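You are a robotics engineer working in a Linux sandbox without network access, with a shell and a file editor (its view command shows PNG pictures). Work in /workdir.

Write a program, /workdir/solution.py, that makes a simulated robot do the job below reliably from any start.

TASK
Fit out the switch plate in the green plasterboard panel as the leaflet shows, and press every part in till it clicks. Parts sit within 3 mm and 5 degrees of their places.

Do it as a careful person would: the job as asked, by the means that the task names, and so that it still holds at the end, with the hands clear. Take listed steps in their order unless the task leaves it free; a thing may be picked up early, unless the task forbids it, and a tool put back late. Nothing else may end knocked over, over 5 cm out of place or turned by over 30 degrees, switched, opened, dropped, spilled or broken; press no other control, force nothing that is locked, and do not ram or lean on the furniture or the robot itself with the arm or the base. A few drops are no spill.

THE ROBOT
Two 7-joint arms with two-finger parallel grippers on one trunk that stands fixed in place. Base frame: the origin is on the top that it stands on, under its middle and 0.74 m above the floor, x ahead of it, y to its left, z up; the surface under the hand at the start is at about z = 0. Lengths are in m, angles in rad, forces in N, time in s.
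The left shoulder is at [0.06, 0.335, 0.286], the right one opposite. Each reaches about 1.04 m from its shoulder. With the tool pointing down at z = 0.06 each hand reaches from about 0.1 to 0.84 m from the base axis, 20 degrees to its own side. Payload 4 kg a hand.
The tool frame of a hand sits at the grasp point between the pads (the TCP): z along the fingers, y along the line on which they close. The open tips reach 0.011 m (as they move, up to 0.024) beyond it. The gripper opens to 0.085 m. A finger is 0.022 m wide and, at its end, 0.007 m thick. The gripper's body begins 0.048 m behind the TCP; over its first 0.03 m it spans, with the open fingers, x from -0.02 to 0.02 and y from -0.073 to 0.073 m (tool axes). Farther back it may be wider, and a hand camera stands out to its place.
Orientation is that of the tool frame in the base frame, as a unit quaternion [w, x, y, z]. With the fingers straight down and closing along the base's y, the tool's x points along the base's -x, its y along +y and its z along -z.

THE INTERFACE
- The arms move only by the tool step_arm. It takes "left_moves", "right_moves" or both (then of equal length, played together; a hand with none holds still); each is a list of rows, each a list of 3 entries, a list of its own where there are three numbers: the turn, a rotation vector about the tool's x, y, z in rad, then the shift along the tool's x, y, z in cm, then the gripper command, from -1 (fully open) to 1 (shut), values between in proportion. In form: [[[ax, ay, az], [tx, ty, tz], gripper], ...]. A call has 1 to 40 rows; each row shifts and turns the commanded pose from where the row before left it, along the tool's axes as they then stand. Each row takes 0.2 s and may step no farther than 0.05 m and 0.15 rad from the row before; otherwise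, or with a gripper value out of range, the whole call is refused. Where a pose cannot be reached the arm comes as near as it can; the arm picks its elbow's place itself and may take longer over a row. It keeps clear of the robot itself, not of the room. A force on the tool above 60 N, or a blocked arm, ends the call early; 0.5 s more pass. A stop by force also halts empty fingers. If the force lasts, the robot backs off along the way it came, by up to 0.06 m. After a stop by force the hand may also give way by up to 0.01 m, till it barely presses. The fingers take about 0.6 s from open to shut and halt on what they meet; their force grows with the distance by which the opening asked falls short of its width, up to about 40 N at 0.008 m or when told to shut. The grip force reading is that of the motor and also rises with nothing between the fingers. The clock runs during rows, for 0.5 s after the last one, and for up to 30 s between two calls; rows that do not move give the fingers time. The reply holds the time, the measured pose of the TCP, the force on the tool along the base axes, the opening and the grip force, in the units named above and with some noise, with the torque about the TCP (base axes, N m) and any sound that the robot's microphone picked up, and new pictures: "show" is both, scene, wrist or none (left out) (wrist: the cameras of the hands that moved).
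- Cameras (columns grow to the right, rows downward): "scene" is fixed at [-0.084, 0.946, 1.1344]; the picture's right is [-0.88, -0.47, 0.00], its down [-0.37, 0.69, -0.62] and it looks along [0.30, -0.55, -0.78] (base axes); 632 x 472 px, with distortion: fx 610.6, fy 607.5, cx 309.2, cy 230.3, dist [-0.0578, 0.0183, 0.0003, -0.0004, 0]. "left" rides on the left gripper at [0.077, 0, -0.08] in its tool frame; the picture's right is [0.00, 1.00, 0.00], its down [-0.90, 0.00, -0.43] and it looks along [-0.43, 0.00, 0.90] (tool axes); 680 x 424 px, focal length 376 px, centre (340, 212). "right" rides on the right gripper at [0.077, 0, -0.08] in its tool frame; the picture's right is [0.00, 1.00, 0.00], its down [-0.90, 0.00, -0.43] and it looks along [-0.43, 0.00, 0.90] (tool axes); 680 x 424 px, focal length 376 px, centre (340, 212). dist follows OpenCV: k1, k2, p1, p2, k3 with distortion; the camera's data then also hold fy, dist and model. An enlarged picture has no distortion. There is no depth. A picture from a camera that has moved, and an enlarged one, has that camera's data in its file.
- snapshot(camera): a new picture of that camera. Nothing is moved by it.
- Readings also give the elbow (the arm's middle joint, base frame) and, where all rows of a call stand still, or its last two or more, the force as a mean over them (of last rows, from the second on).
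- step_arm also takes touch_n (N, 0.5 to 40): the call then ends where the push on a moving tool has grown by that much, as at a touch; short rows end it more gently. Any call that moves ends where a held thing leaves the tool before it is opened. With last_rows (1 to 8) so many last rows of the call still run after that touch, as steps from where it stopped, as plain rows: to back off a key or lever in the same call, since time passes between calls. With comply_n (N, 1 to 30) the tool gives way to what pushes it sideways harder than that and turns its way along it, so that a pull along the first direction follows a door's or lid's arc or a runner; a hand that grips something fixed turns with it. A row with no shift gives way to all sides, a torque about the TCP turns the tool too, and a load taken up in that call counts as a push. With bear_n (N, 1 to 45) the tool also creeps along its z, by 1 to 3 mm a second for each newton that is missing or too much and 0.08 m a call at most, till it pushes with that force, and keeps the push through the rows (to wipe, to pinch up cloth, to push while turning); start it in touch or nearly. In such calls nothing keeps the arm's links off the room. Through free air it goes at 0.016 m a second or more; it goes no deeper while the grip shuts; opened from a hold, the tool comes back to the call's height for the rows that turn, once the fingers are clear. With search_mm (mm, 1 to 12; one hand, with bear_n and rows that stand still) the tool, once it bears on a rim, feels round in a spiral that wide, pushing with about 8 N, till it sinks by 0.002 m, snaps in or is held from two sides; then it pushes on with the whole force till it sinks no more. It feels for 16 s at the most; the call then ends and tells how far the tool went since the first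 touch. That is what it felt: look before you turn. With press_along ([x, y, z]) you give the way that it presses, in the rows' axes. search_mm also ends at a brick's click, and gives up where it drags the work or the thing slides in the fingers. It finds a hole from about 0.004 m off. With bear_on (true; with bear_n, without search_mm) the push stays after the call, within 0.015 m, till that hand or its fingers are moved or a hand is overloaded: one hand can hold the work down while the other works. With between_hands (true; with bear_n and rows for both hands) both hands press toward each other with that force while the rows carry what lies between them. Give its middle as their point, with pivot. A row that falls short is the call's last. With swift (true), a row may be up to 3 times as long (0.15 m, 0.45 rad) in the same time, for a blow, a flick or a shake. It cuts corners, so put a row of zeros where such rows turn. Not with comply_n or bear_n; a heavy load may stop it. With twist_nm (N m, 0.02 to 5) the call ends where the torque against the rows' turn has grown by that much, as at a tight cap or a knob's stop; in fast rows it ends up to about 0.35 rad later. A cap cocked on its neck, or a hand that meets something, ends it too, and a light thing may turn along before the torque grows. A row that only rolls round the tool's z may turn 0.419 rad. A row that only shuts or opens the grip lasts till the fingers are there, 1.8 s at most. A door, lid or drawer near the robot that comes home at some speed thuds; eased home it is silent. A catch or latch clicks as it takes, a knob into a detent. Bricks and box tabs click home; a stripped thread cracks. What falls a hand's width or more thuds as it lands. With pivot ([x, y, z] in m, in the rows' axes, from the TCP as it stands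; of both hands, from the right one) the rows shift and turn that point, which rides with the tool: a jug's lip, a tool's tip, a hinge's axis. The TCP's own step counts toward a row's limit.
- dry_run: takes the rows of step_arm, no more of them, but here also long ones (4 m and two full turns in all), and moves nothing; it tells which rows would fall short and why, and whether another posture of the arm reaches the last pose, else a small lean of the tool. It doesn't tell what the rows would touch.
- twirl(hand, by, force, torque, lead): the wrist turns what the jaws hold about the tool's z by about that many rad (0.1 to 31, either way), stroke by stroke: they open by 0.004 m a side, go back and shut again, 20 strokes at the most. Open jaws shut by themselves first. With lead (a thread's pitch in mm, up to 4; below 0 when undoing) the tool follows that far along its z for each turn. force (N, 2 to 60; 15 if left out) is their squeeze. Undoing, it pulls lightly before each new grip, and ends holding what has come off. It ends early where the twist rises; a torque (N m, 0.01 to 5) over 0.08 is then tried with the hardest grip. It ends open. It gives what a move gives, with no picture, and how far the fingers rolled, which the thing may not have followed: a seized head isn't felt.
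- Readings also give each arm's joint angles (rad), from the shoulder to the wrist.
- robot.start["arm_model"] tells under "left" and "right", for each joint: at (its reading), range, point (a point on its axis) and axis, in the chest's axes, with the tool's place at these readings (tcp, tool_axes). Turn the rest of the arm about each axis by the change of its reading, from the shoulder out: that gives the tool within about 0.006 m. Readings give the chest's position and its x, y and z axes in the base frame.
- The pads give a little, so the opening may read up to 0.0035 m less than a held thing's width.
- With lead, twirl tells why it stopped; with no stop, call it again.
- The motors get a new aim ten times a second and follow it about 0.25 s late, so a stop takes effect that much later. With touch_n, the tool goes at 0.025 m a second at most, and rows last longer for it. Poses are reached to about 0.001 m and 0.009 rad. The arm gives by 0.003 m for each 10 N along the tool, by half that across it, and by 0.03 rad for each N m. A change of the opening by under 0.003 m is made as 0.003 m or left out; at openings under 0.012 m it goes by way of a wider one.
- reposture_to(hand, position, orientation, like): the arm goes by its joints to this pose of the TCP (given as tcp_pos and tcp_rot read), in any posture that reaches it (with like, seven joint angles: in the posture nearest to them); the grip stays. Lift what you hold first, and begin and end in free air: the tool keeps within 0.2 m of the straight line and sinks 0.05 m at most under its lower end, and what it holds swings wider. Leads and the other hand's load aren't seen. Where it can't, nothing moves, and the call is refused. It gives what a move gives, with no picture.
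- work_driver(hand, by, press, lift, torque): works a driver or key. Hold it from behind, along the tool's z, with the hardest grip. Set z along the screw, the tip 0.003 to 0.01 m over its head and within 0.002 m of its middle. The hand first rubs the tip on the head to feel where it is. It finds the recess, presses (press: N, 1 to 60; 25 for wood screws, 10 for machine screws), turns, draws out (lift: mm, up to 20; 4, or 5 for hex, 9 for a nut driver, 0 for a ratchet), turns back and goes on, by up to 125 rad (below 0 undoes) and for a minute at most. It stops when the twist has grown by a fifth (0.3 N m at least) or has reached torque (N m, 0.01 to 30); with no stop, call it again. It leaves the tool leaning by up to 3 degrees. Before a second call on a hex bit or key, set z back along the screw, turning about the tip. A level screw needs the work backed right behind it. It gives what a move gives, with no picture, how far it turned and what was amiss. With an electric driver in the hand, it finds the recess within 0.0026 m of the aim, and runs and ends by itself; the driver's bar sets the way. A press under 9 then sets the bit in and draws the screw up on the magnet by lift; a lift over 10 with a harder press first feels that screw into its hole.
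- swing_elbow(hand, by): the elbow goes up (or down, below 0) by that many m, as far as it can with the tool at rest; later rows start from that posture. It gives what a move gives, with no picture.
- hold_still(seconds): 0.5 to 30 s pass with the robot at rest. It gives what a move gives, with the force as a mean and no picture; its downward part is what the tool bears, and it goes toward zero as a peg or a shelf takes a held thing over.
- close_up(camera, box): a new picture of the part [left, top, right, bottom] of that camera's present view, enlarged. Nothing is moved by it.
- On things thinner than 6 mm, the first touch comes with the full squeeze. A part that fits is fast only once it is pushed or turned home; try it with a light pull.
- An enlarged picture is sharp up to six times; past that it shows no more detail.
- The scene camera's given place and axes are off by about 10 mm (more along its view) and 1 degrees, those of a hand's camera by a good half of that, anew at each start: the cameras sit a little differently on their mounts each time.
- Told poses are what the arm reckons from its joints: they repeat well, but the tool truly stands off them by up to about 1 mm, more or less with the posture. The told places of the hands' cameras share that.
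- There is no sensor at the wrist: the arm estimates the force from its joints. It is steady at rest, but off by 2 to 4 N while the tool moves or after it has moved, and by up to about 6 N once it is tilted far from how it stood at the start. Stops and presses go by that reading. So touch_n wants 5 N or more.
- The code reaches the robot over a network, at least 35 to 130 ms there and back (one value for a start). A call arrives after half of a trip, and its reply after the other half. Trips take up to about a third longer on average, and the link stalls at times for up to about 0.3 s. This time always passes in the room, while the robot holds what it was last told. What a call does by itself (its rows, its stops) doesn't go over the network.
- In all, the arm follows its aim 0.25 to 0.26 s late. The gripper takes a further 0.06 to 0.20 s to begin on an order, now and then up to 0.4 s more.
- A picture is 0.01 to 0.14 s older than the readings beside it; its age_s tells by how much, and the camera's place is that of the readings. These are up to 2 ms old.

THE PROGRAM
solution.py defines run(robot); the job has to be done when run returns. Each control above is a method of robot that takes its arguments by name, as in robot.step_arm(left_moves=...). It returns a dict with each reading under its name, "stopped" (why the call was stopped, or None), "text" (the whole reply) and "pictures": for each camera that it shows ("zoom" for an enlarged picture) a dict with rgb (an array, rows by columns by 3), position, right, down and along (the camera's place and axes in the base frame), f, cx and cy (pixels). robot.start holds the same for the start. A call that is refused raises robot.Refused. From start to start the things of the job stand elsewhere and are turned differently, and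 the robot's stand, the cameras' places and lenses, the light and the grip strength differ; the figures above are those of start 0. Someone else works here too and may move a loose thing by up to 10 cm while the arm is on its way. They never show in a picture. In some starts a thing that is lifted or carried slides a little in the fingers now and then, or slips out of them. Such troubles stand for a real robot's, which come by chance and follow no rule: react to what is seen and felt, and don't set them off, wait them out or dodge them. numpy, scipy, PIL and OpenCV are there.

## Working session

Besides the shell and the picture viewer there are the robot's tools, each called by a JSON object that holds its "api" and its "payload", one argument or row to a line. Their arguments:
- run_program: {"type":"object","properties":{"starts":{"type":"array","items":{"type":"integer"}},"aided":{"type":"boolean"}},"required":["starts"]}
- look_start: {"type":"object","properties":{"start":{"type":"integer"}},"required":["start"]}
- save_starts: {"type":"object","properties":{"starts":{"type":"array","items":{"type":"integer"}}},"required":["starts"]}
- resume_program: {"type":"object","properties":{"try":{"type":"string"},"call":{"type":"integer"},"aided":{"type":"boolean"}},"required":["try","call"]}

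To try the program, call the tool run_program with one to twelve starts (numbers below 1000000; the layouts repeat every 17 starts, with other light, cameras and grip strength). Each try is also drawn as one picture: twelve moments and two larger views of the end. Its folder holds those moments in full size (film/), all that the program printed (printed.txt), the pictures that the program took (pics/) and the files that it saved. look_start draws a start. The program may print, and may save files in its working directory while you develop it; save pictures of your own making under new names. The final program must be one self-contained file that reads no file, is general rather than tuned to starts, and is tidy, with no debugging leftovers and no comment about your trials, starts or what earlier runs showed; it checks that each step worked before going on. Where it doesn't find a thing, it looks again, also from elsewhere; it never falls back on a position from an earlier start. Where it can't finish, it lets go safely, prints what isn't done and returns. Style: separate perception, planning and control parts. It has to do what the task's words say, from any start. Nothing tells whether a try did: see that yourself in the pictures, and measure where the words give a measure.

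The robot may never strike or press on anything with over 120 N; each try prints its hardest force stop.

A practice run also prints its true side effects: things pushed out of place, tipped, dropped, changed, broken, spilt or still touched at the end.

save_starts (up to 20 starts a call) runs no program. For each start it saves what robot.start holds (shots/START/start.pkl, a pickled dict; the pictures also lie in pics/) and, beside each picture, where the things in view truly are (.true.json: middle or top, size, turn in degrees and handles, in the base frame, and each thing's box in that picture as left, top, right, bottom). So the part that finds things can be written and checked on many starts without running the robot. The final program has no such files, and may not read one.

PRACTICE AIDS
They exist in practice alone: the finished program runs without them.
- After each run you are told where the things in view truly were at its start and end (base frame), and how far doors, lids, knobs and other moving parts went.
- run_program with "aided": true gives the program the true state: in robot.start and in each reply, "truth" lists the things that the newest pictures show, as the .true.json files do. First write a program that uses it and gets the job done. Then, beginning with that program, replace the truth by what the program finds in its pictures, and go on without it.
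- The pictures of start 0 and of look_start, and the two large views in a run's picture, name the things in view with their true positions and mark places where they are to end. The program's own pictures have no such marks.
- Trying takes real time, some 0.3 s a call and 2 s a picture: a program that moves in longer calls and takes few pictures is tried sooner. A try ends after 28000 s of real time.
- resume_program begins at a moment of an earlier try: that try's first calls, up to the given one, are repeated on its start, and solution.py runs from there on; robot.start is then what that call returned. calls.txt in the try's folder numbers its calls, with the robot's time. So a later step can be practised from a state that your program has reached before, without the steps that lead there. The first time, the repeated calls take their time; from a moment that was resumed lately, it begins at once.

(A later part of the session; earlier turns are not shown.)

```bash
        ahead = np.arctan2(*(middle - shoulder_of(arm.side))[1::-1])
        for heading, lean, distance in CALIBRATION_VIEWS:
            T = aimed(turn("z", ahead + heading * arm.side) @ FINGERS_DOWN @ turn("y", lean), middle, distance)
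            if reach_margin(arm.side, T) > 0.1 and clearance(arm.body(), T[None], self.scene.obstacles())[0] > 0.015:
                arm.travel(T, self.scene.obstacles())
                view = arm.picture()
                if (panel := find_panel([view], slack)) is not None:
                    views.append(view)
                    panels.append(panel)
        if len(views) < 4:
            raise Setback(f"too few views of the panel for the {arm.name} camera")
        self.scene.panel, misfits = calibrate(arm.eye, views, panels)
        log("calibrated", arm.name, arm.eye.mount_error, np.round(misfits, 1), show(self.scene.panel))
        if misfits.max() > 8:
            arm.eye.mount_error = np.zeros(6)
            raise Setback("the panel moved while it was being measured")
        arm.calibrated = True

    def view_plate(self, arm):
        return self.look_round(arm, self.scene.panel[:3, 3], 0.29, slant=0.35)

    def survey(self):
        """Find the panel and the furniture afresh, and every loose part that is not where it was last seen."""
        scene, views = self.scene, {}
        aside = 0.04 * np.array([np.sin(2.4 * self.surveys), np.sin(1.3 * self.surveys), 0.0])
        for side in (-1, 1):
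            arm = self.use(side)
            if not arm.calibrated:
                self.calibrate_camera(arm)
            TAG[0] = "survey"
            views[side] = [self.look_at(arm, np.array([x, y * side, 0.0]) + aside, 0.38) for x, y in SURVEY_POINTS]
            arm.eye.cast = colour_cast(views[side])
        self.search_panel(arm)
        every, hiders = views[1] + views[-1], solids_at(scene.plate(), scene.panel)
        scene.leaflet = find_leaflet(every, hiders)
        scene.boards = [find_board(views[side], side, hiders) for side in views]
        self.record = self.record or (arm, scene.panel, self.view_plate(arm))
        self.surveys += 1
        self.find_parts(every, hiders + [*SHAPES["leaflet"].boxes.at(scene.leaflet).corners(), *ROBOT_FEET.corners()])

    def find_parts(self, views, hiders):
        """Bring the list of loose parts up to date from views of the whole table."""
        scene = self.scene
        charts = {colours: overhead(views, colours, BOARD_TOP, hiders) for colours in (PALE, *PART_COLOURS.values())}
        scene.loose = [part for part in scene.loose if part.kind not in FRAMES and still_there(part.kind, part.pose, views, hiders)]
        taken = np.zeros(MAP_SIZE, np.uint8)
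        for kind in FRAMES[::-1]:
            if kind in scene.missing():
                score, T = find_frame(kind, views, np.where(taken, 0, charts[PALE]))
                log("frame", kind, score, show(T))
                if score > 0.4:
                    scene.loose.append(Part(kind, T))
                    taken |= cv2.dilate(footprint(SHAPES[kind], T, MAP_SIZE, MAP_LOW), np.ones((5, 5)))
        spots = [(share, colours, point) for share in (0.7, 0.45) for colours, chart in charts.items()
                 for point in find_spots(np.where(taken, 0, chart), share, BOARD_TOP)]
        spots.sort(key=lambda spot: (scene.off_boards(spot[2]) > 0.08, -spot[0], spot[2][1] < 0, spot[2][0]))
        scene.unknown = [point for share, _, point in spots if share > 0.5 and scene.off_boards(point) < 0.08]
        for _, colours, point in spots[:40]:
            kinds = [kind for kind in SMALL_PARTS if colours_of(kind) == colours and kind in scene.to_fit()]
            if set(kinds) & set(scene.missing()) and not scene.explains(point):
                with contextlib.suppress(Setback):
                    self.identify_spot(point, kinds)
        scene.unknown = [point for point in scene.unknown if not scene.explains(point)]
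        log("surveyed; missing", scene.missing(), "unknown", np.array(scene.unknown))

    def identify_spot(self, point, kinds):
        """Look closely at an unknown thing and, if it is one of the kinds, add it to the loose parts."""
        scene, colours = self.scene, colours_of(kinds[0])
        TAG[0] = "spot"
        views = self.look_round(self.use(1 if point[1] > 0 else -1), point, 0.24, 0.12, count=2 if self.surveys < 3 else 3)
        plate = scene.plate().boxes.at(scene.panel)
        known = [*plate.corners(), *SHAPES["leaflet"].boxes.at(scene.leaflet).corners()]
        known += [corners for part in scene.loose if colours_of(part.kind) == colours for corners in solids_at(part.shape, part.pose)]
        readings = identify(kinds, point, [tangent_planes(view, point, colours, known) for view in views], views, plate)
        log("spot", point, views[0].number, [(kind, round(score), show(T)) for kind, (score, T) in readings.items()][:1], [(kind, round(score)) for kind, (score, T) in readings.items()][1:2])
        if readings:
            scene.add_part(readings)

    def search_plate(self, kind):
        """Look for a part on the panel, by what has changed there since the last step was done."""
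        scene, shape = self.scene, SHAPES[kind]
        recorder, panel_then, earlier = self.record
        arm = self.use(recorder.side)
        self.search_panel(arm)
        TAG[0] = "changes"
        changes = []
        for view in earlier:
            arm.travel(scene.panel @ inv(panel_then) @ view.tool, scene.obstacles())
            changes.append(with_changes(arm.picture(), scene.panel, view, panel_then))
        plate = scene.plate().boxes.at(scene.panel)
        for point in changed_spots(changes, scene.panel):
            planes = [tangent_planes(view, point, ("changed",), [], 2 * shape.radius) for view in changes]
            TAG[0] = "on plate"
            views = changes if kind in FRAMES else self.look_round(arm, point, 0.22, 0.11, count=3)
            readings = identify([kind], point, planes, views, plate, (PANEL_TOP - 0.03, PANEL_TOP + 0.02), count=40)
            log("on plate", point, changes[0].number, [(kind, round(score), show(inv(scene.panel) @ T)) for kind, (score, T) in readings.items()])
            if readings:
                scene.add_part(readings)
                return

    def search(self, kind):
        """Make sure that the place of a part of this kind is known."""
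        if self.record and not self.scene.parts(kind):
            with contextlib.suppress(Setback):
                self.search_plate(kind)
        if self.scene.panel is None or not self.scene.parts(kind):
            self.survey()
        if not self.scene.parts(kind):
            raise Setback(f"the {kind} is not to be seen")
EOF
git rm -q --cached src/f_job.py 2>/dev/null; rm src/f_job.py; cat > src/g_job.py <<'EOF'


# ======================================================================================
# Control: picking, placing and pressing
# ======================================================================================

SEATING_FORCE, FIRM_FORCE, HARDEST_FORCE = 10, 30, 52
MOST_SETBACKS = 12      # in one step


class Fitter:
    """Takes the parts one by one to their seats."""

    def __init__(self, cell):
        self.cell, self.scene = cell, cell.scene
        self.transfer = None        # the pick and place under way
        self.vain_presses = 0       # presses of the next part that gave no click
        self.unclicked = []

    def clicked(self):
        """Whether the next part has snapped in and not popped out again."""
        return self.cell.sounds[-1:] == ["snap"]

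    def measure(self, arm, part):
        """Measure a loose part anew with the camera of the arm that is to take it."""
        TAG[0] = "measure"
        scene, frame = self.scene, part.kind in FRAMES
        views = self.cell.look_round(arm, part.middle(), 0.30 if frame else 0.22, None if frame else 0.09)
        hiders = scene.things(part) + PANEL_BLOCKS.at(scene.panel)
        guesses = [part.pose @ turn("x", roll) for roll in ((0, -0.1, 0.1) if frame else (0,))]
        support, T = best_fit(part.shape, guesses, views, hiders=hiders)
        log("measured", part.kind, views[0].number, support, show(T), np.array(apart(T, part.pose)))
        if support < 0.45:
            scene.loose.remove(part)
            raise Setback(f"the {part.kind} is no longer where it was")
        part.pose = T

    def measure_held(self, arm):
        """Find how the part lies between the fingers, where it may have slid or swung."""
        held = arm.held
        TAG[0] = "held"
        view = arm.picture(apply(arm.aim @ held.pose, held.shape.middle), 2.4 * held.shape.radius + 0.01, of_held=True)
        support, T = fit_held(held.shape, held.pose, held.grip_width, view)
        change = T @ inv(held.pose)
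        log("held", view.number, support, "turn", np.round(np.degrees(rotvec(change[:3, :3])), 1), "shift", np.round((T - held.pose)[:3, 3] / MM, 2))
        if support > 0.35:
            held.pose = T
        return support > 0.35

    def measure_plate(self, arm, hiders=Boxes()):
        TAG[0] = "plate"
        view, plate, panel = arm.picture(), self.scene.plate(), self.scene.panel
        T = fit(plate, panel, [view], COARSE + FINE, (1e-4, 1e-4, 1.0, 0.05, 0.05, 0.001), hiders)
        support = edge_support(plate, T, [view], hiders)
        log("plate", view.number, support, np.round((inv(panel) @ T)[:3, 3] / MM, 2), np.degrees(wrap(yaw_of(T) - yaw_of(panel))))
        if support < 0.45:
            raise Setback("the panel is no longer where it was")
        self.scene.panel = T

    def pick(self, arm, part, transfer):
        """Grip the part and lift it clear."""
        scene, grasp, source = self.scene, transfer.grasp, transfer.source
        tool = source @ grasp.poses
        arm.width = float(grasp.openings)
        arm.travel(tool @ shift(z=-0.04), scene.obstacles())
        TAG[0] = "hover"
        view, hiders = arm.picture(part.middle(), 2.6 * min(part.shape.radius, 0.06)), scene.things(part)
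        seen = fit(part.shape, source, [view], FINE, (0.01, 0.01, 0.01, MM, MM, 0.3 * MM), hiders)
        support = edge_support(part.shape, seen, [view], hiders)
        log("hover", view.number, support, np.round((seen - source)[:3, 3] / MM, 1), "lean", round(np.degrees(lean_of(tool))), "w", grasp.widths, grasp.rooms)
        if support < 0.4:
            scene.loose.remove(part)
            raise Setback(f"the {part.kind} is no longer where it was")
        blocked = arm.follow(line_path(arm.aim, tool, 0.01), touch_n=9) and apart(arm.measured(), tool)[0] > 2 * MM
        if not blocked:
            arm.set_width(0.0)
        if blocked or abs(arm.opening() - grasp.widths + 0.5 * MM) > 2.5 * MM:
            log("  failed grip", bool(blocked), arm.opening(), (inv(tool) @ arm.measured())[:3, 3] / MM)
            scene.failed_grips.append(tool)
            arm.let_go(float(grasp.openings))
            raise Setback(f"the fingers got no hold of the {part.kind}")
        scene.loose.remove(part)
        self.transfer, arm.held = transfer, Part(part.kind, inv(arm.measured()) @ source, arm.opening())
        arm.held.times_laid = part.times_laid
        arm.line(raised(arm.aim, 0.02), step=0.01)
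        if not self.measure_held(arm):
            raise Setback(f"the {part.kind} lies badly in the fingers")

    def set_down(self, arm, goal):
        """Lower the held part till it touches at the goal, and leave it there."""
        held = arm.held
        arm.travel(raised(goal, 0.015) @ inv(held.pose), self.scene.obstacles())
        self.measure_held(arm)
        tool = goal @ inv(held.pose)
        arm.line(raised(tool, 0.006))
        arm.feel_along(raised(tool, -0.004 - PANEL_TOP * (goal[2, 3] > PANEL_TOP)), force=5)
        log("  set down", np.round((arm.measured() - tool)[:3, 3] / MM, 1))
        arm.let_go(float(self.transfer.grasp.openings))
        part = Part(held.kind, goal)
        part.times_laid = held.times_laid + (tilt_of(goal) > 1)
        self.scene.loose.append(part)
        return part

    def line_up(self, arm, spin, aside):
        """Bring the held part close over its seat, measuring part and plate on the way down."""
        scene, held = self.scene, arm.held
        hover = hover_height(held.shape, scene.seat() @ spin, scene.obstacles())
        frame = held.kind in FRAMES
        arm.travel(raised(scene.seat() @ spin, 0.08 if frame else hover + 0.02) @ inv(held.pose), scene.obstacles())
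        self.measure_plate(arm)
        arm.line(raised(scene.seat() @ spin, hover) @ inv(held.pose))
        if not self.measure_held(arm):
            raise Setback(f"the {held.kind} lies badly in the fingers")
        if not frame:
            self.measure_plate(arm)
        for _ in range(2):
            arm.line(raised(scene.seat() @ aside @ spin, hover) @ inv(held.pose))

    def insert(self, arm, goal):
        """Put the held part on its seat, ready to be pressed home, and leave it there."""
        scene, held = self.scene, arm.held
        spin, aside, limit = inv(scene.seat()) @ goal, scene.room_beside_seat(), rest_height(held.kind)

        def height():
            return (inv(scene.seat()) @ arm.measured() @ held.pose)[2, 3]

        for _ in range(3):
            self.line_up(arm, spin, aside)
            tool, beside = (scene.seat() @ offset @ spin @ inv(held.pose) for offset in (np.eye(4), aside))
            arm.feel_along(raised(beside, 0.007), raised(tool, 0.007), raised(tool, -0.002))
            log("  touch", np.round((inv(scene.seat()) @ arm.measured() @ held.pose)[:3, 3] / MM, 2), arm.load())
            arm.push(SEATING_FORCE, tool[2, 3] - MM)
            log("  pushed", np.round((inv(scene.seat()) @ arm.measured() @ held.pose)[:3, 3] / MM, 2), arm.load())
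            if height() > limit and not self.clicked():
                arm.feel_for_hole()
                log("  SEARCHED", np.round((inv(scene.seat()) @ arm.measured() @ held.pose)[:3, 3] / MM, 2), arm.load(), arm.reply["text"][:200])
            if height() < limit + 2.5 * MM or self.clicked():
                part = Part(held.kind, raised(scene.seat() @ spin, max(height(), 0)))
                scene.loose.append(part)
                arm.let_go(held.grip_width + 6 * MM)
                return part
            arm.ease()
            arm.line(raised(arm.aim, 0.02), step=0.01)
            self.measure_held(arm)
        scene.failed_grips.append(self.transfer.source @ self.transfer.grasp.poses)
        raise Setback(f"the {held.kind} does not go into its seat")

    def press(self, part):
        """Press the part home with the fingertips, till it clicks."""
        scene, sounds = self.scene, self.cell.sounds
        side, contact = plan_press(scene, self.cell.active.side, self.cell.active.aim)
        arm = self.cell.use(side)
        arm.width = PRESS_OPENINGS.get(part.kind, 0.0)
        arm.travel(raised(scene.seat() @ contact, 0.035), scene.obstacles())
        self.measure_plate(arm, part.boxes())
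        tool, heard = scene.seat() @ contact, len(sounds)
        arm.line(raised(tool, 0.03))
        arm.feel_along(raised(tool, 0.008), raised(tool, -0.004))
        proud = arm.measured()[2, 3] - tool[2, 3]
        in_place = -2.5 * MM < proud < rest_height(part.kind) + 4.5 * MM
        if in_place:
            arm.push(FIRM_FORCE if self.clicked() else HARDEST_FORCE, tool[2, 3] - 3 * MM, lambda: len(sounds) > heard and self.clicked())
        log("  press", arm.name, "from", round(proud / MM, 1), "to", round((arm.measured() - tool)[2, 3] / MM, 1), "load", round(arm.load()), sounds)
        arm.ease()
        arm.line(raised(tool, 0.035), step=0.015)
        if not in_place:
            part.misplaced = True
            raise Setback(f"the {part.kind} does not lie right on its seat")

    def confirm(self, part):
        """See that the part sits in its place, and count its step as done."""
        scene, arm = self.scene, self.cell.active
        TAG[0] = "check"
        views, plate = self.cell.view_plate(arm), scene.plate()
        scene.panel = fit(plate, scene.panel, views, COARSE + FINE, ON_TABLE, part.boxes())
        seat, hiders = scene.seat(), plate.boxes.at(scene.panel)
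        T = fit(part.shape, seat, views, COARSE[2:] + FINE, (0.03, 0.03, 0.05, 0.01, 0.01, 0.002), hiders)
        support = edge_support(part.shape, T, views, hiders)
        log("CHECK", part.kind, views[0].number, support, show(inv(seat) @ T))
        if support < 0.3 or apart(T, seat)[0] > 3 * MM:
            raise Setback(f"the {part.kind} is not seen in its place")
        if not self.clicked():
            self.unclicked.append(part.kind)
        scene.loose.remove(part)
        scene.steps_done += 1
        scene.failed_grips, self.vain_presses = [], 0
        self.cell.sounds.clear()
        self.cell.record = (arm, scene.panel, views)

    def bring_to_seat(self, part):
        """Carry the part to its seat, regripping it on the table as often as that takes."""
        scene = self.scene
        for _ in range(6):
            on_panel = part.middle()[2] > PANEL_TOP - 0.015
            arm = self.cell.active if on_panel else self.cell.use(self.next_move(part).side)
            self.measure(arm, part)
            if scene.on_seat(part) and (self.clicked() or part.kind in NARROW_MODULES or not part.misplaced):
                return part
            transfer = self.next_move(part)
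            arm = self.cell.use(transfer.side)
            log("plan", arm.name, "seats" if transfer.seats else "moves", transfer.cost, show(transfer.goal))
            self.pick(arm, part, transfer)
            if transfer.seats:
                return self.insert(arm, transfer.goal)
            part = self.set_down(arm, transfer.goal)
        raise Setback(f"the {part.kind} cannot be brought into a pose for fitting")

    def next_move(self, part):
        transfer = plan_next_move(self.scene, part)
        if transfer is None:
            self.scene.loose.remove(part)
            raise Setback(f"no way to take the {part.kind}")
        return transfer

    def fit_next(self):
        """Do the next step of the leaflet."""
        scene = self.scene
        kind = scene.to_fit()[0]
        log("==== STEP", scene.steps_done, kind, self.cell.active.reply["time_s"])
        self.cell.search(kind)
        part = min(scene.parts(kind), key=lambda part: (part.middle()[2] < PANEL_TOP - 0.015, tilt_of(part.pose)))
        part = self.bring_to_seat(part)
        self.press(part)
        if not self.clicked():
            self.vain_presses += 1
            if self.vain_presses < 4:
                part.misplaced = self.vain_presses > 1
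                scene.try_twin_seat()
                raise Setback(f"the {kind} did not click")
        self.confirm(part)

    def free_hands(self):
        """Put back what a hand still holds, and bring both hands up."""
        for arm in self.cell.arms.values():
            if arm.held:
                arm.rise(min(arm.aim[2, 3] + 0.02, 0.2))
                self.set_down(arm, self.transfer.source)
            arm.rise(0.15)

    def recover(self, setbacks):
        """Get ready for another attempt; the more setbacks there were, the more is looked at again."""
        self.free_hands()
        if self.cell.surveys == 0 or setbacks % 3 == 0:
            self.cell.survey()
        else:
            self.cell.search_panel(self.cell.active)

    def withdraw(self):
        """Leave the work with both hands empty and clear of it."""
        with contextlib.suppress(Setback):
            self.free_hands()
        for arm in self.cell.arms.values():
            with contextlib.suppress(Setback):
                if arm.held:
                    arm.feel_along(raised(arm.aim, -arm.aim[2, 3]))
                    arm.let_go(arm.opening() + 0.01)
                arm.width = FULL_OPENING
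                self.cell.park(arm)


def run(robot):
    fitter = Fitter(Workcell(robot))
    scene, setbacks = fitter.scene, 0
    while scene.to_fit() and setbacks < MOST_SETBACKS:
        try:
            if setbacks:
                fitter.recover(setbacks)
            fitter.fit_next()
            setbacks = 0
        except Setback as setback:
            setbacks += 1
            print(f"Setback: {setback}.")
            log("SETBACK", setback, fitter.cell.active.reply["time_s"], show(fitter.cell.active.aim))
    fitter.withdraw()
    if fitter.unclicked:
        print("In place, but no click was heard:", ", ".join(fitter.unclicked))
    print("Not fitted: " + ", ".join(scene.to_fit()) if scene.to_fit() else "All parts are fitted.")
EOF
python3 - <<'EOF'
def sub(f,a,b):
    s=open(f).read(); assert s.count(a)==1,(f,a,s.count(a)); open(f,'w').write(s.replace(a,b))
A,B,C1,C2,C3,D1,D2=('src/'+n+'.py' for n in 'a_geometry b_shapes c1_edges c2_colours c3_search d1_kinematics d2_grasps'.split())
sub(A,'import copy\n','import contextlib\nimport copy\n'); sub(A,'import itertools\n','import itertools\nimport re\n')
sub(A,'import least_squares','import least_squares, linear_sum_assignment')
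sub(B,'STEPS = [(kind, np.array([x, 0, z]) * MM) for kind, x, z in (','STEPS = [(kind, (x * MM, 0.0, z * MM)) for kind, x, z in (')
sub(B,'("rocker", WINDOWS[1] - HALF_WINDOW, 7.3), ("rocker", WINDOWS[1] + HALF_WINDOW, 7.3),','("rocker", WINDOWS[1] + HALF_WINDOW, 7.0), ("rocker", WINDOWS[1] - HALF_WINDOW, 7.0),')
sub(B,'("knob", WINDOWS[3], 16.8))]','("knob", WINDOWS[3], 17.6))]')
sub(B,'''SUNK_MODULES = ("switch", "aerial module", "data module", "dimmer")     # too deep in the frame to be held there
''','''NARROW_MODULES = ("switch", "aerial module", "data module")      # they stand proud in the frame till pressed
SUNK_MODULES = (*NARROW_MODULES, "dimmer")                       # too deep in the frame to be held there
PANEL_BLOCKS = Boxes.spanning((-165, 165, -85, -28.3, -60, 0), (-165, 165, 28.3, 85, -60, 0), (-165, -133.3, -29, 29, -60, 0),
                              (133.3, 165, -29, 29, -60, 0), (-134, 134, -29, 29, -60, -35))      # the panel round its box
''')
sub(B,'''def plate_shape(steps_done):
    """The panel with the parts of the first steps on it."""''','''def plate_shape(steps):
    """The panel with the parts of these steps on it."""''')
sub(B,'''in STEPS[:steps_done]:
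        shape.add(SHAPES[kind], seat)''','''in steps:
        shape.add(SHAPES[kind], np.array(seat))''')
sub(C1,'''    """One picture with the pose of its camera."""

    def __init__(self, picture, opening, eye):''','''    """One picture with the pose of its camera; hand gives, in the tool frame, the boxes that block its view."""

    def __init__(self, picture, hand, eye):''')
sub(C1,'''self.eye, self.labels, self.outline_only = eye, None, False
        self.fingers = finger_boxes(opening, grow=1.0).at(self.tool)''','''self.eye, self.labels, self.changed, self.outline_only = eye, None, None, False
        self.fingers = hand.at(self.tool)''')
sub(C1,'''def calibrate(eye''','''def best_fit(shape, guesses, views, slack=FREE, hiders=Boxes()):
    """Support and pose of the best of the fits from several guesses."""
    poses = [fit(shape, guess, views, widths, slack, hiders) for guess in guesses for widths in (COARSE + FINE, FINE)]
    return max(((edge_support(shape, T, views, hiders), T) for T in poses), key=lambda entry: entry[0])


def calibrate(eye''')
sub(C2,'''    """The pixels whose nearest known colour is one of those named."""
''','''    """The pixels whose nearest known colour is one of those named; "changed" names those marked as changed."""
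    if "changed" in names:
        return view.changed
''')
sub(C2,'''def outline_mask(view''','''def with_changes(view, panel, earlier, panel_then):
    """The view, with the pixels marked that differ, by more than a shadow, from an earlier view of the panel."""
    corners = np.c_[rectangle(330, 170), [5] * 4] * MM
    warp = cv2.getPerspectiveTransform(np.float32(earlier.project(apply(panel_then, corners))), np.float32(view.project(apply(panel, corners))))
    old = cv2.warpPerspective(earlier.image, warp, view.image.shape[1::-1], borderMode=cv2.BORDER_REPLICATE)
    on_panel = outline_mask(view, [apply(panel, corners)])
    old, new = np.log(old + 12), np.log(view.image + 12)
    old += np.median((new - old)[on_panel], axis=0)

    def excess(now, before):
        return now - np.clip(now, cv2.erode(before, np.ones((3, 3))), cv2.dilate(before, np.ones((3, 3))))

    light = excess(new.mean(2), old.mean(2))
    tint = np.linalg.norm(excess(*(cv2.GaussianBlur(image - image.mean(2, keepdims=True), (0, 0), 1) for image in (new, old))), axis=2)
    differs = ((light > 0.1) | (light < -0.4) | (tint > 0.05)) & ~outline_mask(view, view.fingers.corners(), 2)
    view.changed = cv2.morphologyEx(np.uint8(differs), cv2.MORPH_CLOSE, np.ones((7, 7))) > 0
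    return view


def outline_mask(view''')
s=open(C3).read()
a=s.index('def find_spots'); b=s.index('def still_there')
s=s[:a]+'''def find_spots(chart, share, height, longest=0.12):
    """The middles of the blobs in a map that are as large as a part, the largest first."""
    mask = cv2.morphologyEx(np.uint8(np.nan_to_num(chart) > share), cv2.MORPH_CLOSE, np.ones((3, 3)))
    _, _, stats, middles = cv2.connectedComponentsWithStats(cv2.morphologyEx(mask, cv2.MORPH_OPEN, np.ones((3, 3))))
    return [cell_points(middles[k][::-1], height + 5 * MM) for k in 1 + np.argsort(-stats[1:, 4])
            if stats[k, 4] * CELL ** 2 > 160e-6 and stats[k, 2:4].max() * CELL < longest]


def changed_spots(views, panel):
    """The places on the panel where the views show changes."""
    height = PANEL_TOP + 0.012
    chart = overhead(views, ("changed",), height)
    near = cv2.dilate(footprint(SHAPES["panel"], panel, MAP_SIZE, MAP_LOW), np.ones((25, 25)))
    return [point for share in (0.7, 0.4) for point in find_spots(chart * near, share, height, 0.4)[:2]]


'''+s[b:]
s=s.replace('def tangent_planes(view, point, colours, unknown):','def tangent_planes(view, point, colours, known, reach=0.055):')
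s=s.replace('''[*view.fingers.corners(), *unknown], int(1.5 * MM * scale) + 1) | (distance > 0.055)''','''[*view.fingers.corners(), *known], int(1.5 * MM * scale) + 1) | (distance > reach)''')
a=s.index('def identify(')
s=s[:a]+'''def identify(kinds, point, planes, views, hiders, levels=(0.0, BOARD_TOP), count=12):
    """What the thing at a point may be: evidence and pose for each kind that fits the views, the best first."""
    if sum(len(offsets) >= 12 for _, offsets in planes) < 2:
        return {}
    outline = Outline(planes, point, levels)
    guesses = sorted(((misfit, kind, T) for kind in kinds for misfit, T in outline.guesses(SHAPES[kind], count)), key=lambda g: g[0])
    found = []
    for misfit, kind, T in guesses[:40]:
        if misfit < guesses[0][0] + 1.0 * MM or len(found) < count:
            shape = SHAPES[kind]
            T = fit(shape, T, views, (2.0, 1.5, 1.0, 1.0, 0.7, 0.5, 0.4, 0.3), hiders=hiders)
            found.append((evidence(shape, T, views, hiders) - 15 * outline.misfit(shape, T) / MM, kind, T))
    readings = {}
    for score, kind, T in sorted(found, key=lambda entry: -entry[0]):
        readings.setdefault(kind, (score, T))
    return {kind: (score, T) for kind, (score, T) in readings.items() if edge_support(SHAPES[kind], T, views, hiders) > 0.5}


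def fit_held(shape, expected, width, view):
    """Support and pose, in the tool frame, of a part between the fingers: it can slide and swing only along the pads."""
    across = np.abs(expected[1, :3]) > 0.7
    slack = np.r_[np.where(across, 0.1, 0.02), np.where(across, 0.001, 0.003)]
    pads = shift(z=tip_reach(width) - 3 * MM)

    def best(guesses):
        poses = [fit(shape, view.tool @ guess, [view], widths, slack) for guess in guesses for widths in (FINE, COARSE + FINE)]
        return max(((evidence(shape, T, [view]), T) for T in poses), key=lambda entry: entry[0])

    score, T = best([expected])
    if edge_support(shape, T, [view]) < 0.65:
        swing, x, z = grid((-0.5, -0.3, -0.15, 0, 0.15, 0.3, 0.5), (-3 * MM, 0, 3 * MM), (0, 4 * MM))
        other_score, other = best(pads @ shift(x, 0, z) @ turn("y", swing) @ inv(pads) @ expected)
        T = other if other_score > 1.15 * score + 5 else T
    return edge_support(shape, T, [view]), inv(view.tool) @ T
'''
open(C3,'w').write(s)
s=open(D2).read()
a=s.index('class Part:'); b=s.index('def symmetries')
s=s[:a]+'''PRESS_OPENINGS = {"socket": 36 * MM, "aerial module": 16 * MM, "data module": 20 * MM, "dimmer": 14 * MM,
                  "round-hole cover": 16 * MM, "square-hole cover": 20 * MM, "dimmer cover": 16 * MM}


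def rest_height(kind):
    """How high over its seat a part may stand, well placed but not yet pressed."""
    return (16.5 if kind in NARROW_MODULES else 4.2 if kind in SUNK_MODULES else 2.8) * MM


class Part:
    def __init__(self, kind, T, grip_width=None):
        self.kind, self.pose, self.grip_width = kind, T, grip_width
        self.readings = {}      # evidence and pose for each kind that it may be
        self.times_laid, self.misplaced = 0, False

    @property
    def shape(self):
        return SHAPES[self.kind]

    def middle(self):
        return apply(self.pose, self.shape.middle)

    def boxes(self):
        return self.shape.boxes.at(self.pose)


class Scene:
    """Where everything was last seen, and how many of the leaflet's steps are done."""

    def __init__(self):
        self.panel = self.leaflet = None
        self.boards, self.loose, self.unknown, self.failed_grips = [], [], [], []
        self.steps, self.steps_done = list(STEPS), 0

    def plate(self):
        return plate_shape(tuple(self.steps[:self.steps_done]))

    def seat(self):
        return self.panel @ shift(*self.steps[self.steps_done][1])

    def try_twin_seat(self):
        """A rocker latches on one of the two switches only; while both are free, aim for the other."""
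        k = self.steps_done
        if self.to_fit()[:2] == ["rocker", "rocker"]:
            self.steps[k], self.steps[k + 1] = self.steps[k + 1], self.steps[k]

    def room_beside_seat(self):
        """A small shift away from the cover that shares the window, to get down past its edge."""
        kind, (x, _, z) = self.steps[self.steps_done]
        sides = [np.sign(x - seat[0]) for _, seat in self.steps[:self.steps_done] if abs(seat[0] - x) < 0.025 and seat[2] == z]
        return shift(1.5 * MM * sum(sides) * (kind not in NARROW_MODULES))

    def on_seat(self, part):
        """Whether a part stands on the next seat, ready to be pressed."""
        local = inv(self.seat()) @ part.pose
        askew = 0.0 if part.shape.round else np.abs(wrap(yaw_of(local @ symmetries(part.kind)))).min()
        tight = 0.02 if part.kind in FRAMES else 0.1
        return (np.hypot(*local[:2, 3]) < 2 * MM and local[2, 3] < rest_height(part.kind) + 2.5 * MM
                and tilt_of(local) < 0.12 and askew < tight)

    def to_fit(self):
        return [kind for kind, _ in self.steps[self.steps_done:]]

    def parts(self, kind):
        return [part for part in self.loose if part.kind == kind]

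    def missing(self):
        """The kinds of the parts still to fit whose places are not known."""
        return list(collections.Counter(self.to_fit()) - collections.Counter(part.kind for part in self.loose))

    def add_part(self, readings):
        """Take in a newly seen part. Look-alikes get the kinds that suit the evidence and the leaflet's counts best."""
        kind = next(iter(readings))
        new = Part(kind, readings[kind][1])
        new.readings = {other: entry for other, entry in readings.items() if entry[0] > 0.7 * readings[kind][0] or other == kind}
        parts, wanted = self.loose + [new], self.to_fit()
        table = np.array([[1000 + part.readings[k][0] if k in part.readings else 2000.0 * (k == part.kind) for k in wanted] for part in parts])
        self.loose = []
        for row, column in zip(*linear_sum_assignment(table, maximize=True)):
            part, kind = parts[row], wanted[column]
            if table[row, column]:
                if kind != part.kind:
                    part.kind, part.pose = kind, part.readings[kind][1]
                self.loose.append(part)

    def explains(self, point):
        """Whether a known part lies at this place."""
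        probe = Boxes.spanning(-1, 1, -1, 1, -14, 30)
        return any(clearance(probe, shift(*point)[None], part.boxes())[0] < 3 * MM for part in self.loose)

    def off_boards(self, point):
        return min((np.abs(apply(inv(T), point)[:2]) - BOARD_HALF).max() for T in self.boards)

    def ground(self):
        """The surfaces on which things lie."""
        return sum((SHAPES["board"].boxes.at(T) for T in self.boards), TABLE + PANEL_BLOCKS.at(self.panel))

    def things(self, without=None):
        """Everything else that a hand has to keep clear of."""
        plate = self.plate().boxes
        boxes = ROBOT_FEET + SHAPES["leaflet"].boxes.at(self.leaflet) + Boxes(plate.poses[1:], plate.halves[1:]).at(self.panel)
        boxes = sum((UNKNOWN_THING.at(shift(*point)) for point in self.unknown), boxes)
        return sum((part.boxes() for part in self.loose if part is not without), boxes)

    def obstacles(self):
        if self.panel is None or self.leaflet is None:
            return ROBOT_FEET + Boxes.spanning((0, 900, -800, 800, -50, 95), (570, 900, -330, 330, 0, 290))
        return self.ground() + self.things()


'''+s[b:]
s=s.replace('''(-45, 45, -40, 40, -13, 0)}


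PRESS''','''(-45, 45, -40, 40, -13, 0)}
PRESS''')
s=s.replace('''    margin = np.minimum(reach_margin(side, tools), reach_margin(side, raised(tools @ shift(z=-0.04), 0.02)) + 0.03)
''','''    margin = np.minimum(reach_margin(side, tools), reach_margin(side, raised(tools @ shift(z=-0.04), 0.02)) + 0.03)
    margin = np.minimum(margin, posture(side, raised(tools, 0.09))[..., 3] - ELBOW_RANGE[0])
''')
s=s.replace('''    def __init__(self, cost, side, source, grasp, goal):
        self.cost, self.side, self.source, self.grasp, self.goal = cost, side, source, grasp, goal
''','''    def __init__(self, cost, side, source, grasp, goal, seats):
        self.cost, self.side, self.source, self.grasp, self.goal, self.seats = cost, side, source, grasp, goal, seats


def pick_costs(scene, part, side, grasps):
    """What speaks against taking a loose part by each grasp, and the look-alike pose of the part for it."""
    costs, sources = best_copies(side, part.pose, part.kind, grasps, scene.ground(), scene.things(part))
    for tool in scene.failed_grips:
        distance, angle = apart(sources @ grasps.poses, tool)
        costs += 2.0 * (distance < 0.004) * (angle < 0.15) + 1.0 * (distance < 0.015) * (angle < 0.5)
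    return costs + grasps.costs, sources
''')
s=s.replace('kind = STEPS[scene.steps_done][0]','kind = scene.to_fit()[0]')
s=s.replace('''    parts_off.loose = [part for part in scene.loose if part.middle()[2] < PANEL_TOP]
    costs, goals = best_copies(side, raised(scene.seat(), short), kind, grasps, scene.ground() if kind != "support frame" else TABLE,
                               parts_off.things(), 2.5 * MM)''','''    parts_off.loose = [part for part in scene.loose if part.kind != kind]
    costs, goals = best_copies(side, raised(scene.seat(), short), kind, grasps, scene.ground(), parts_off.things(), 2.5 * MM)''')
s=s.replace('''        picks, sources = best_copies(side, part.pose, part.kind, grasps, scene.ground(), scene.things(part))
        total = costs + picks + grasps.costs + extra
        k = total.argmin()
        plans.append(Transfer(total[k], side, sources[k], grasps[k], goals[k]))''','''        picks, sources = pick_costs(scene, part, side, grasps)
        total = costs + picks + extra
        k = total.argmin()
        plans.append(Transfer(total[k], side, sources[k], grasps[k], goals[k], True))''')
s=s.replace('''    picks, sources = best_copies(side, part.pose, part.kind, grasps, ground, things)
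    picks += grasps.costs
''','''    picks, sources = pick_costs(scene, part, side, grasps)
''')
s=s.replace('''    return Transfer(total.min(), side, sources[which[k]], grasps[which[k]], goals[goal[k]]) if np.isfinite(total.min()) else None''','''    transfer = Transfer(total.min(), side, sources[which[k]], grasps[which[k]], goals[goal[k]], False)
    return transfer if np.isfinite(transfer.cost) else None''')
s=s.replace('''or best nearer to it; and whether it ends on the seat."""''','''or best nearer to it; None if there is none."""''')
s=s.replace('handicap[side], True, plan))','handicap[side], plan))').replace('plan.cost, False, plan))','plan.cost, plan))').replace('for cost, _, _ in options','for cost, _ in options')
s=s.replace('''    _, seats, plan = min(options, key=lambda option: option[0], default=(0, False, None))
    return plan, seats
''','''    return min(options, key=lambda option: option[0], default=(0, None))[1]


def hover_height(shape, seat, obstacles):
    """The least height over its seat at which a part is well clear of everything."""
    heights = np.arange(0.004, 0.08, 0.002)
    return heights[np.argmax(clearance(shape.boxes, raised(seat, heights), obstacles) > 6 * MM)]


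def plan_press(scene, active_side, active_pose):
    """The arm that is to press the next part, and its tool pose on the part, in the seat's frame."""
    kind = scene.to_fit()[0]
    opening = PRESS_OPENINGS.get(kind, 0.0)
    tools = shift(z=np.arange(-0.001, 0.04, 0.0001) + tip_reach(opening)) @ FINGERS_DOWN
    contacts = symmetries(kind) @ tools[np.argmax(clearance(finger_boxes(opening), tools, SHAPES[kind].boxes) > 0)]
    tools = scene.seat() @ contacts
    costs = np.array([np.maximum(0.2 - reach_margin(side, raised(tools, 0.035)), 0.2 - reach_margin(side, tools)).clip(0) * 20
                      + (0.3 * apart(tools, active_pose)[1] if side == active_side else 1.5) for side in (1, -1)])
    arm, k = np.unravel_index(costs.argmin(), costs.shape)
    return (1, -1)[arm], contacts[k]
''')
open(D2,'w').write(s)
V='src/dev.py'
sub(V,"('pictures', 'text', 'arm_model', 'truth')},","('pictures', 'text', 'arm_model', 'truth')}, truth=TRUTH[0],")
sub(V,"            r = f(**k)\n","            r = f(**k); TRUTH[0] = r.get('truth') or TRUTH[0]\n")
sub(V,"CALLS = [0]\n","CALLS = [0]; TRUTH = [None]\n")
sub(V,"unknown=s.unknown, steps=s.steps_done)","unknown=s.unknown, steps=s.steps_done, order=s.steps, active=cell.active.side)")
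s=open(V).read(); a=s.index('_fn = Fitter.fit_next'); b=s.index('_run = run')
s=s[:a]+'''_fn = Fitter.fit_next
def _fit_next(self, *a, **k):
    global RESUME
    cell, s = self.cell, self.scene
    if RESUME is not None:
        st, RESUME = pickle.loads(RESUME), None
        CALLS[0] = st['call']
        for j, arm in cell.arms.items(): arm.eye.mount_error, arm.eye.cast, arm.calibrated, arm.width = st['eyes'][j]
        s.panel, s.leaflet, s.boards, s.unknown, s.steps_done = st['panel'], st['leaflet'], st['boards'], st['unknown'], st['steps']
        s.steps = st.get('order', s.steps); s.loose = [Part(kind, T) for kind, T, _ in st['loose']]; cell.surveys = 1
        arm = cell.use(st.get('active', 1)); cell.record = (arm, s.panel, cell.view_plate(arm))
    elif cell.surveys:
        pickle.dump(_state(cell), open(f'state{s.steps_done:02d}_{CALLS[0]:04d}.pk', 'wb'))
    return _fn(self, *a, **k)
Fitter.fit_next = _fit_next
'''+s[b:]
s=s.replace("if r.get('stopped') or r.get('heard'):","if r.get('stopped') and 'changed by' not in r['stopped'] or r.get('heard'):")
open(V,'w').write(s)
EOF
python3 build.py S.py dev && python3 -c "import S" && python3 -m pyflakes S.py 2>/dev/null | head; cat dv.py | head -60; grep -h "^held" runs/015_start35/log.txt | awk '{print}' | python3 -c "
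import sys,re,ast
for l in sys.stdin:
    t,s=[ast.literal_eval(x) for x in re.findall(r'\[.*?\]',l)]
    if max(map(abs,t))>2.5 or max(map(abs,s))>1.6: print(l.strip())"
```

```text
import pickle,glob,cv2,numpy as np,os
from mont import mont
def loadp(f):
    d=pickle.load(open(f,'rb')); d['rgb']=cv2.imdecode(np.frombuffer(d.pop('png'),np.uint8),1)[:,:,::-1].copy(); d['file']=f; return d
def pics(run,tag=None,hand=None):
    out=[]
    for f in sorted(glob.glob(run+'/p*.pkl')):
        d=pickle.load(open(f,'rb'))
        if (tag is None or d['tag']==tag) and (hand is None or d['hand']==hand): out.append(loadp(f))
    return out
def bgr(d,label=None):
    im=d['rgb'][:,:,::-1].copy()
    if label: cv2.putText(im,str(label),(5,22),0,0.8,(0,255,255),2)
    return im
GATHER=sorted(glob.glob('/workdir/runs/01[23]_start*'),key=lambda r:int(r.split('start')[1]))
def num(r): return int(r.split('start')[1].strip('/'))
def truth(r): return pickle.load(open(r+'/truth.pk','rb'))
def draw(S,shape,T,view,im=None,col=(0,255,0),hiders=None,r=1.0):
    im=np.clip(view.image[:,:,::-1],0,255).astype(np.uint8).copy() if im is None else im
    m=S.Matches(shape,T,view,0.5,hiders or S.Boxes())
    if m.count:
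        for u,w in zip(m.pixels,m.weight): cv2.circle(im,(int(round(u[0]*16)),int(round(u[1]*16))),int(14*r),col if w>0.3 else (255,0,255),-1,cv2.LINE_AA,4)
    return im
np.set_printoptions(suppress=True,linewidth=200)
def eyes(S,r):
    CAL=pickle.load(open('/workdir/cal.pk','rb')); out={}
    for h in ('left','right'):
        if (num(r),h) in CAL:
            e=S.Eye(); e.mount_error,e.cast,e.panel=CAL[num(r),h]; out[h]=e
    return out
held 52 0.8875 turn [0.0, -0.1, -0.0] shift [-0.73, 0.14, -1.64]
held 140 0.7558 turn [4.7, 0.6, -0.9] shift [-0.98, 0.33, 3.64]
held 178 0.7745 turn [0.7, 0.4, 0.4] shift [0.05, -0.13, 2.14]
held 229 0.7758 turn [-1.2, 2.8, -1.1] shift [0.59, 0.66, 1.15]
held 266 0.7879 turn [0.2, -0.5, -0.0] shift [0.26, -0.17, -1.77]
```

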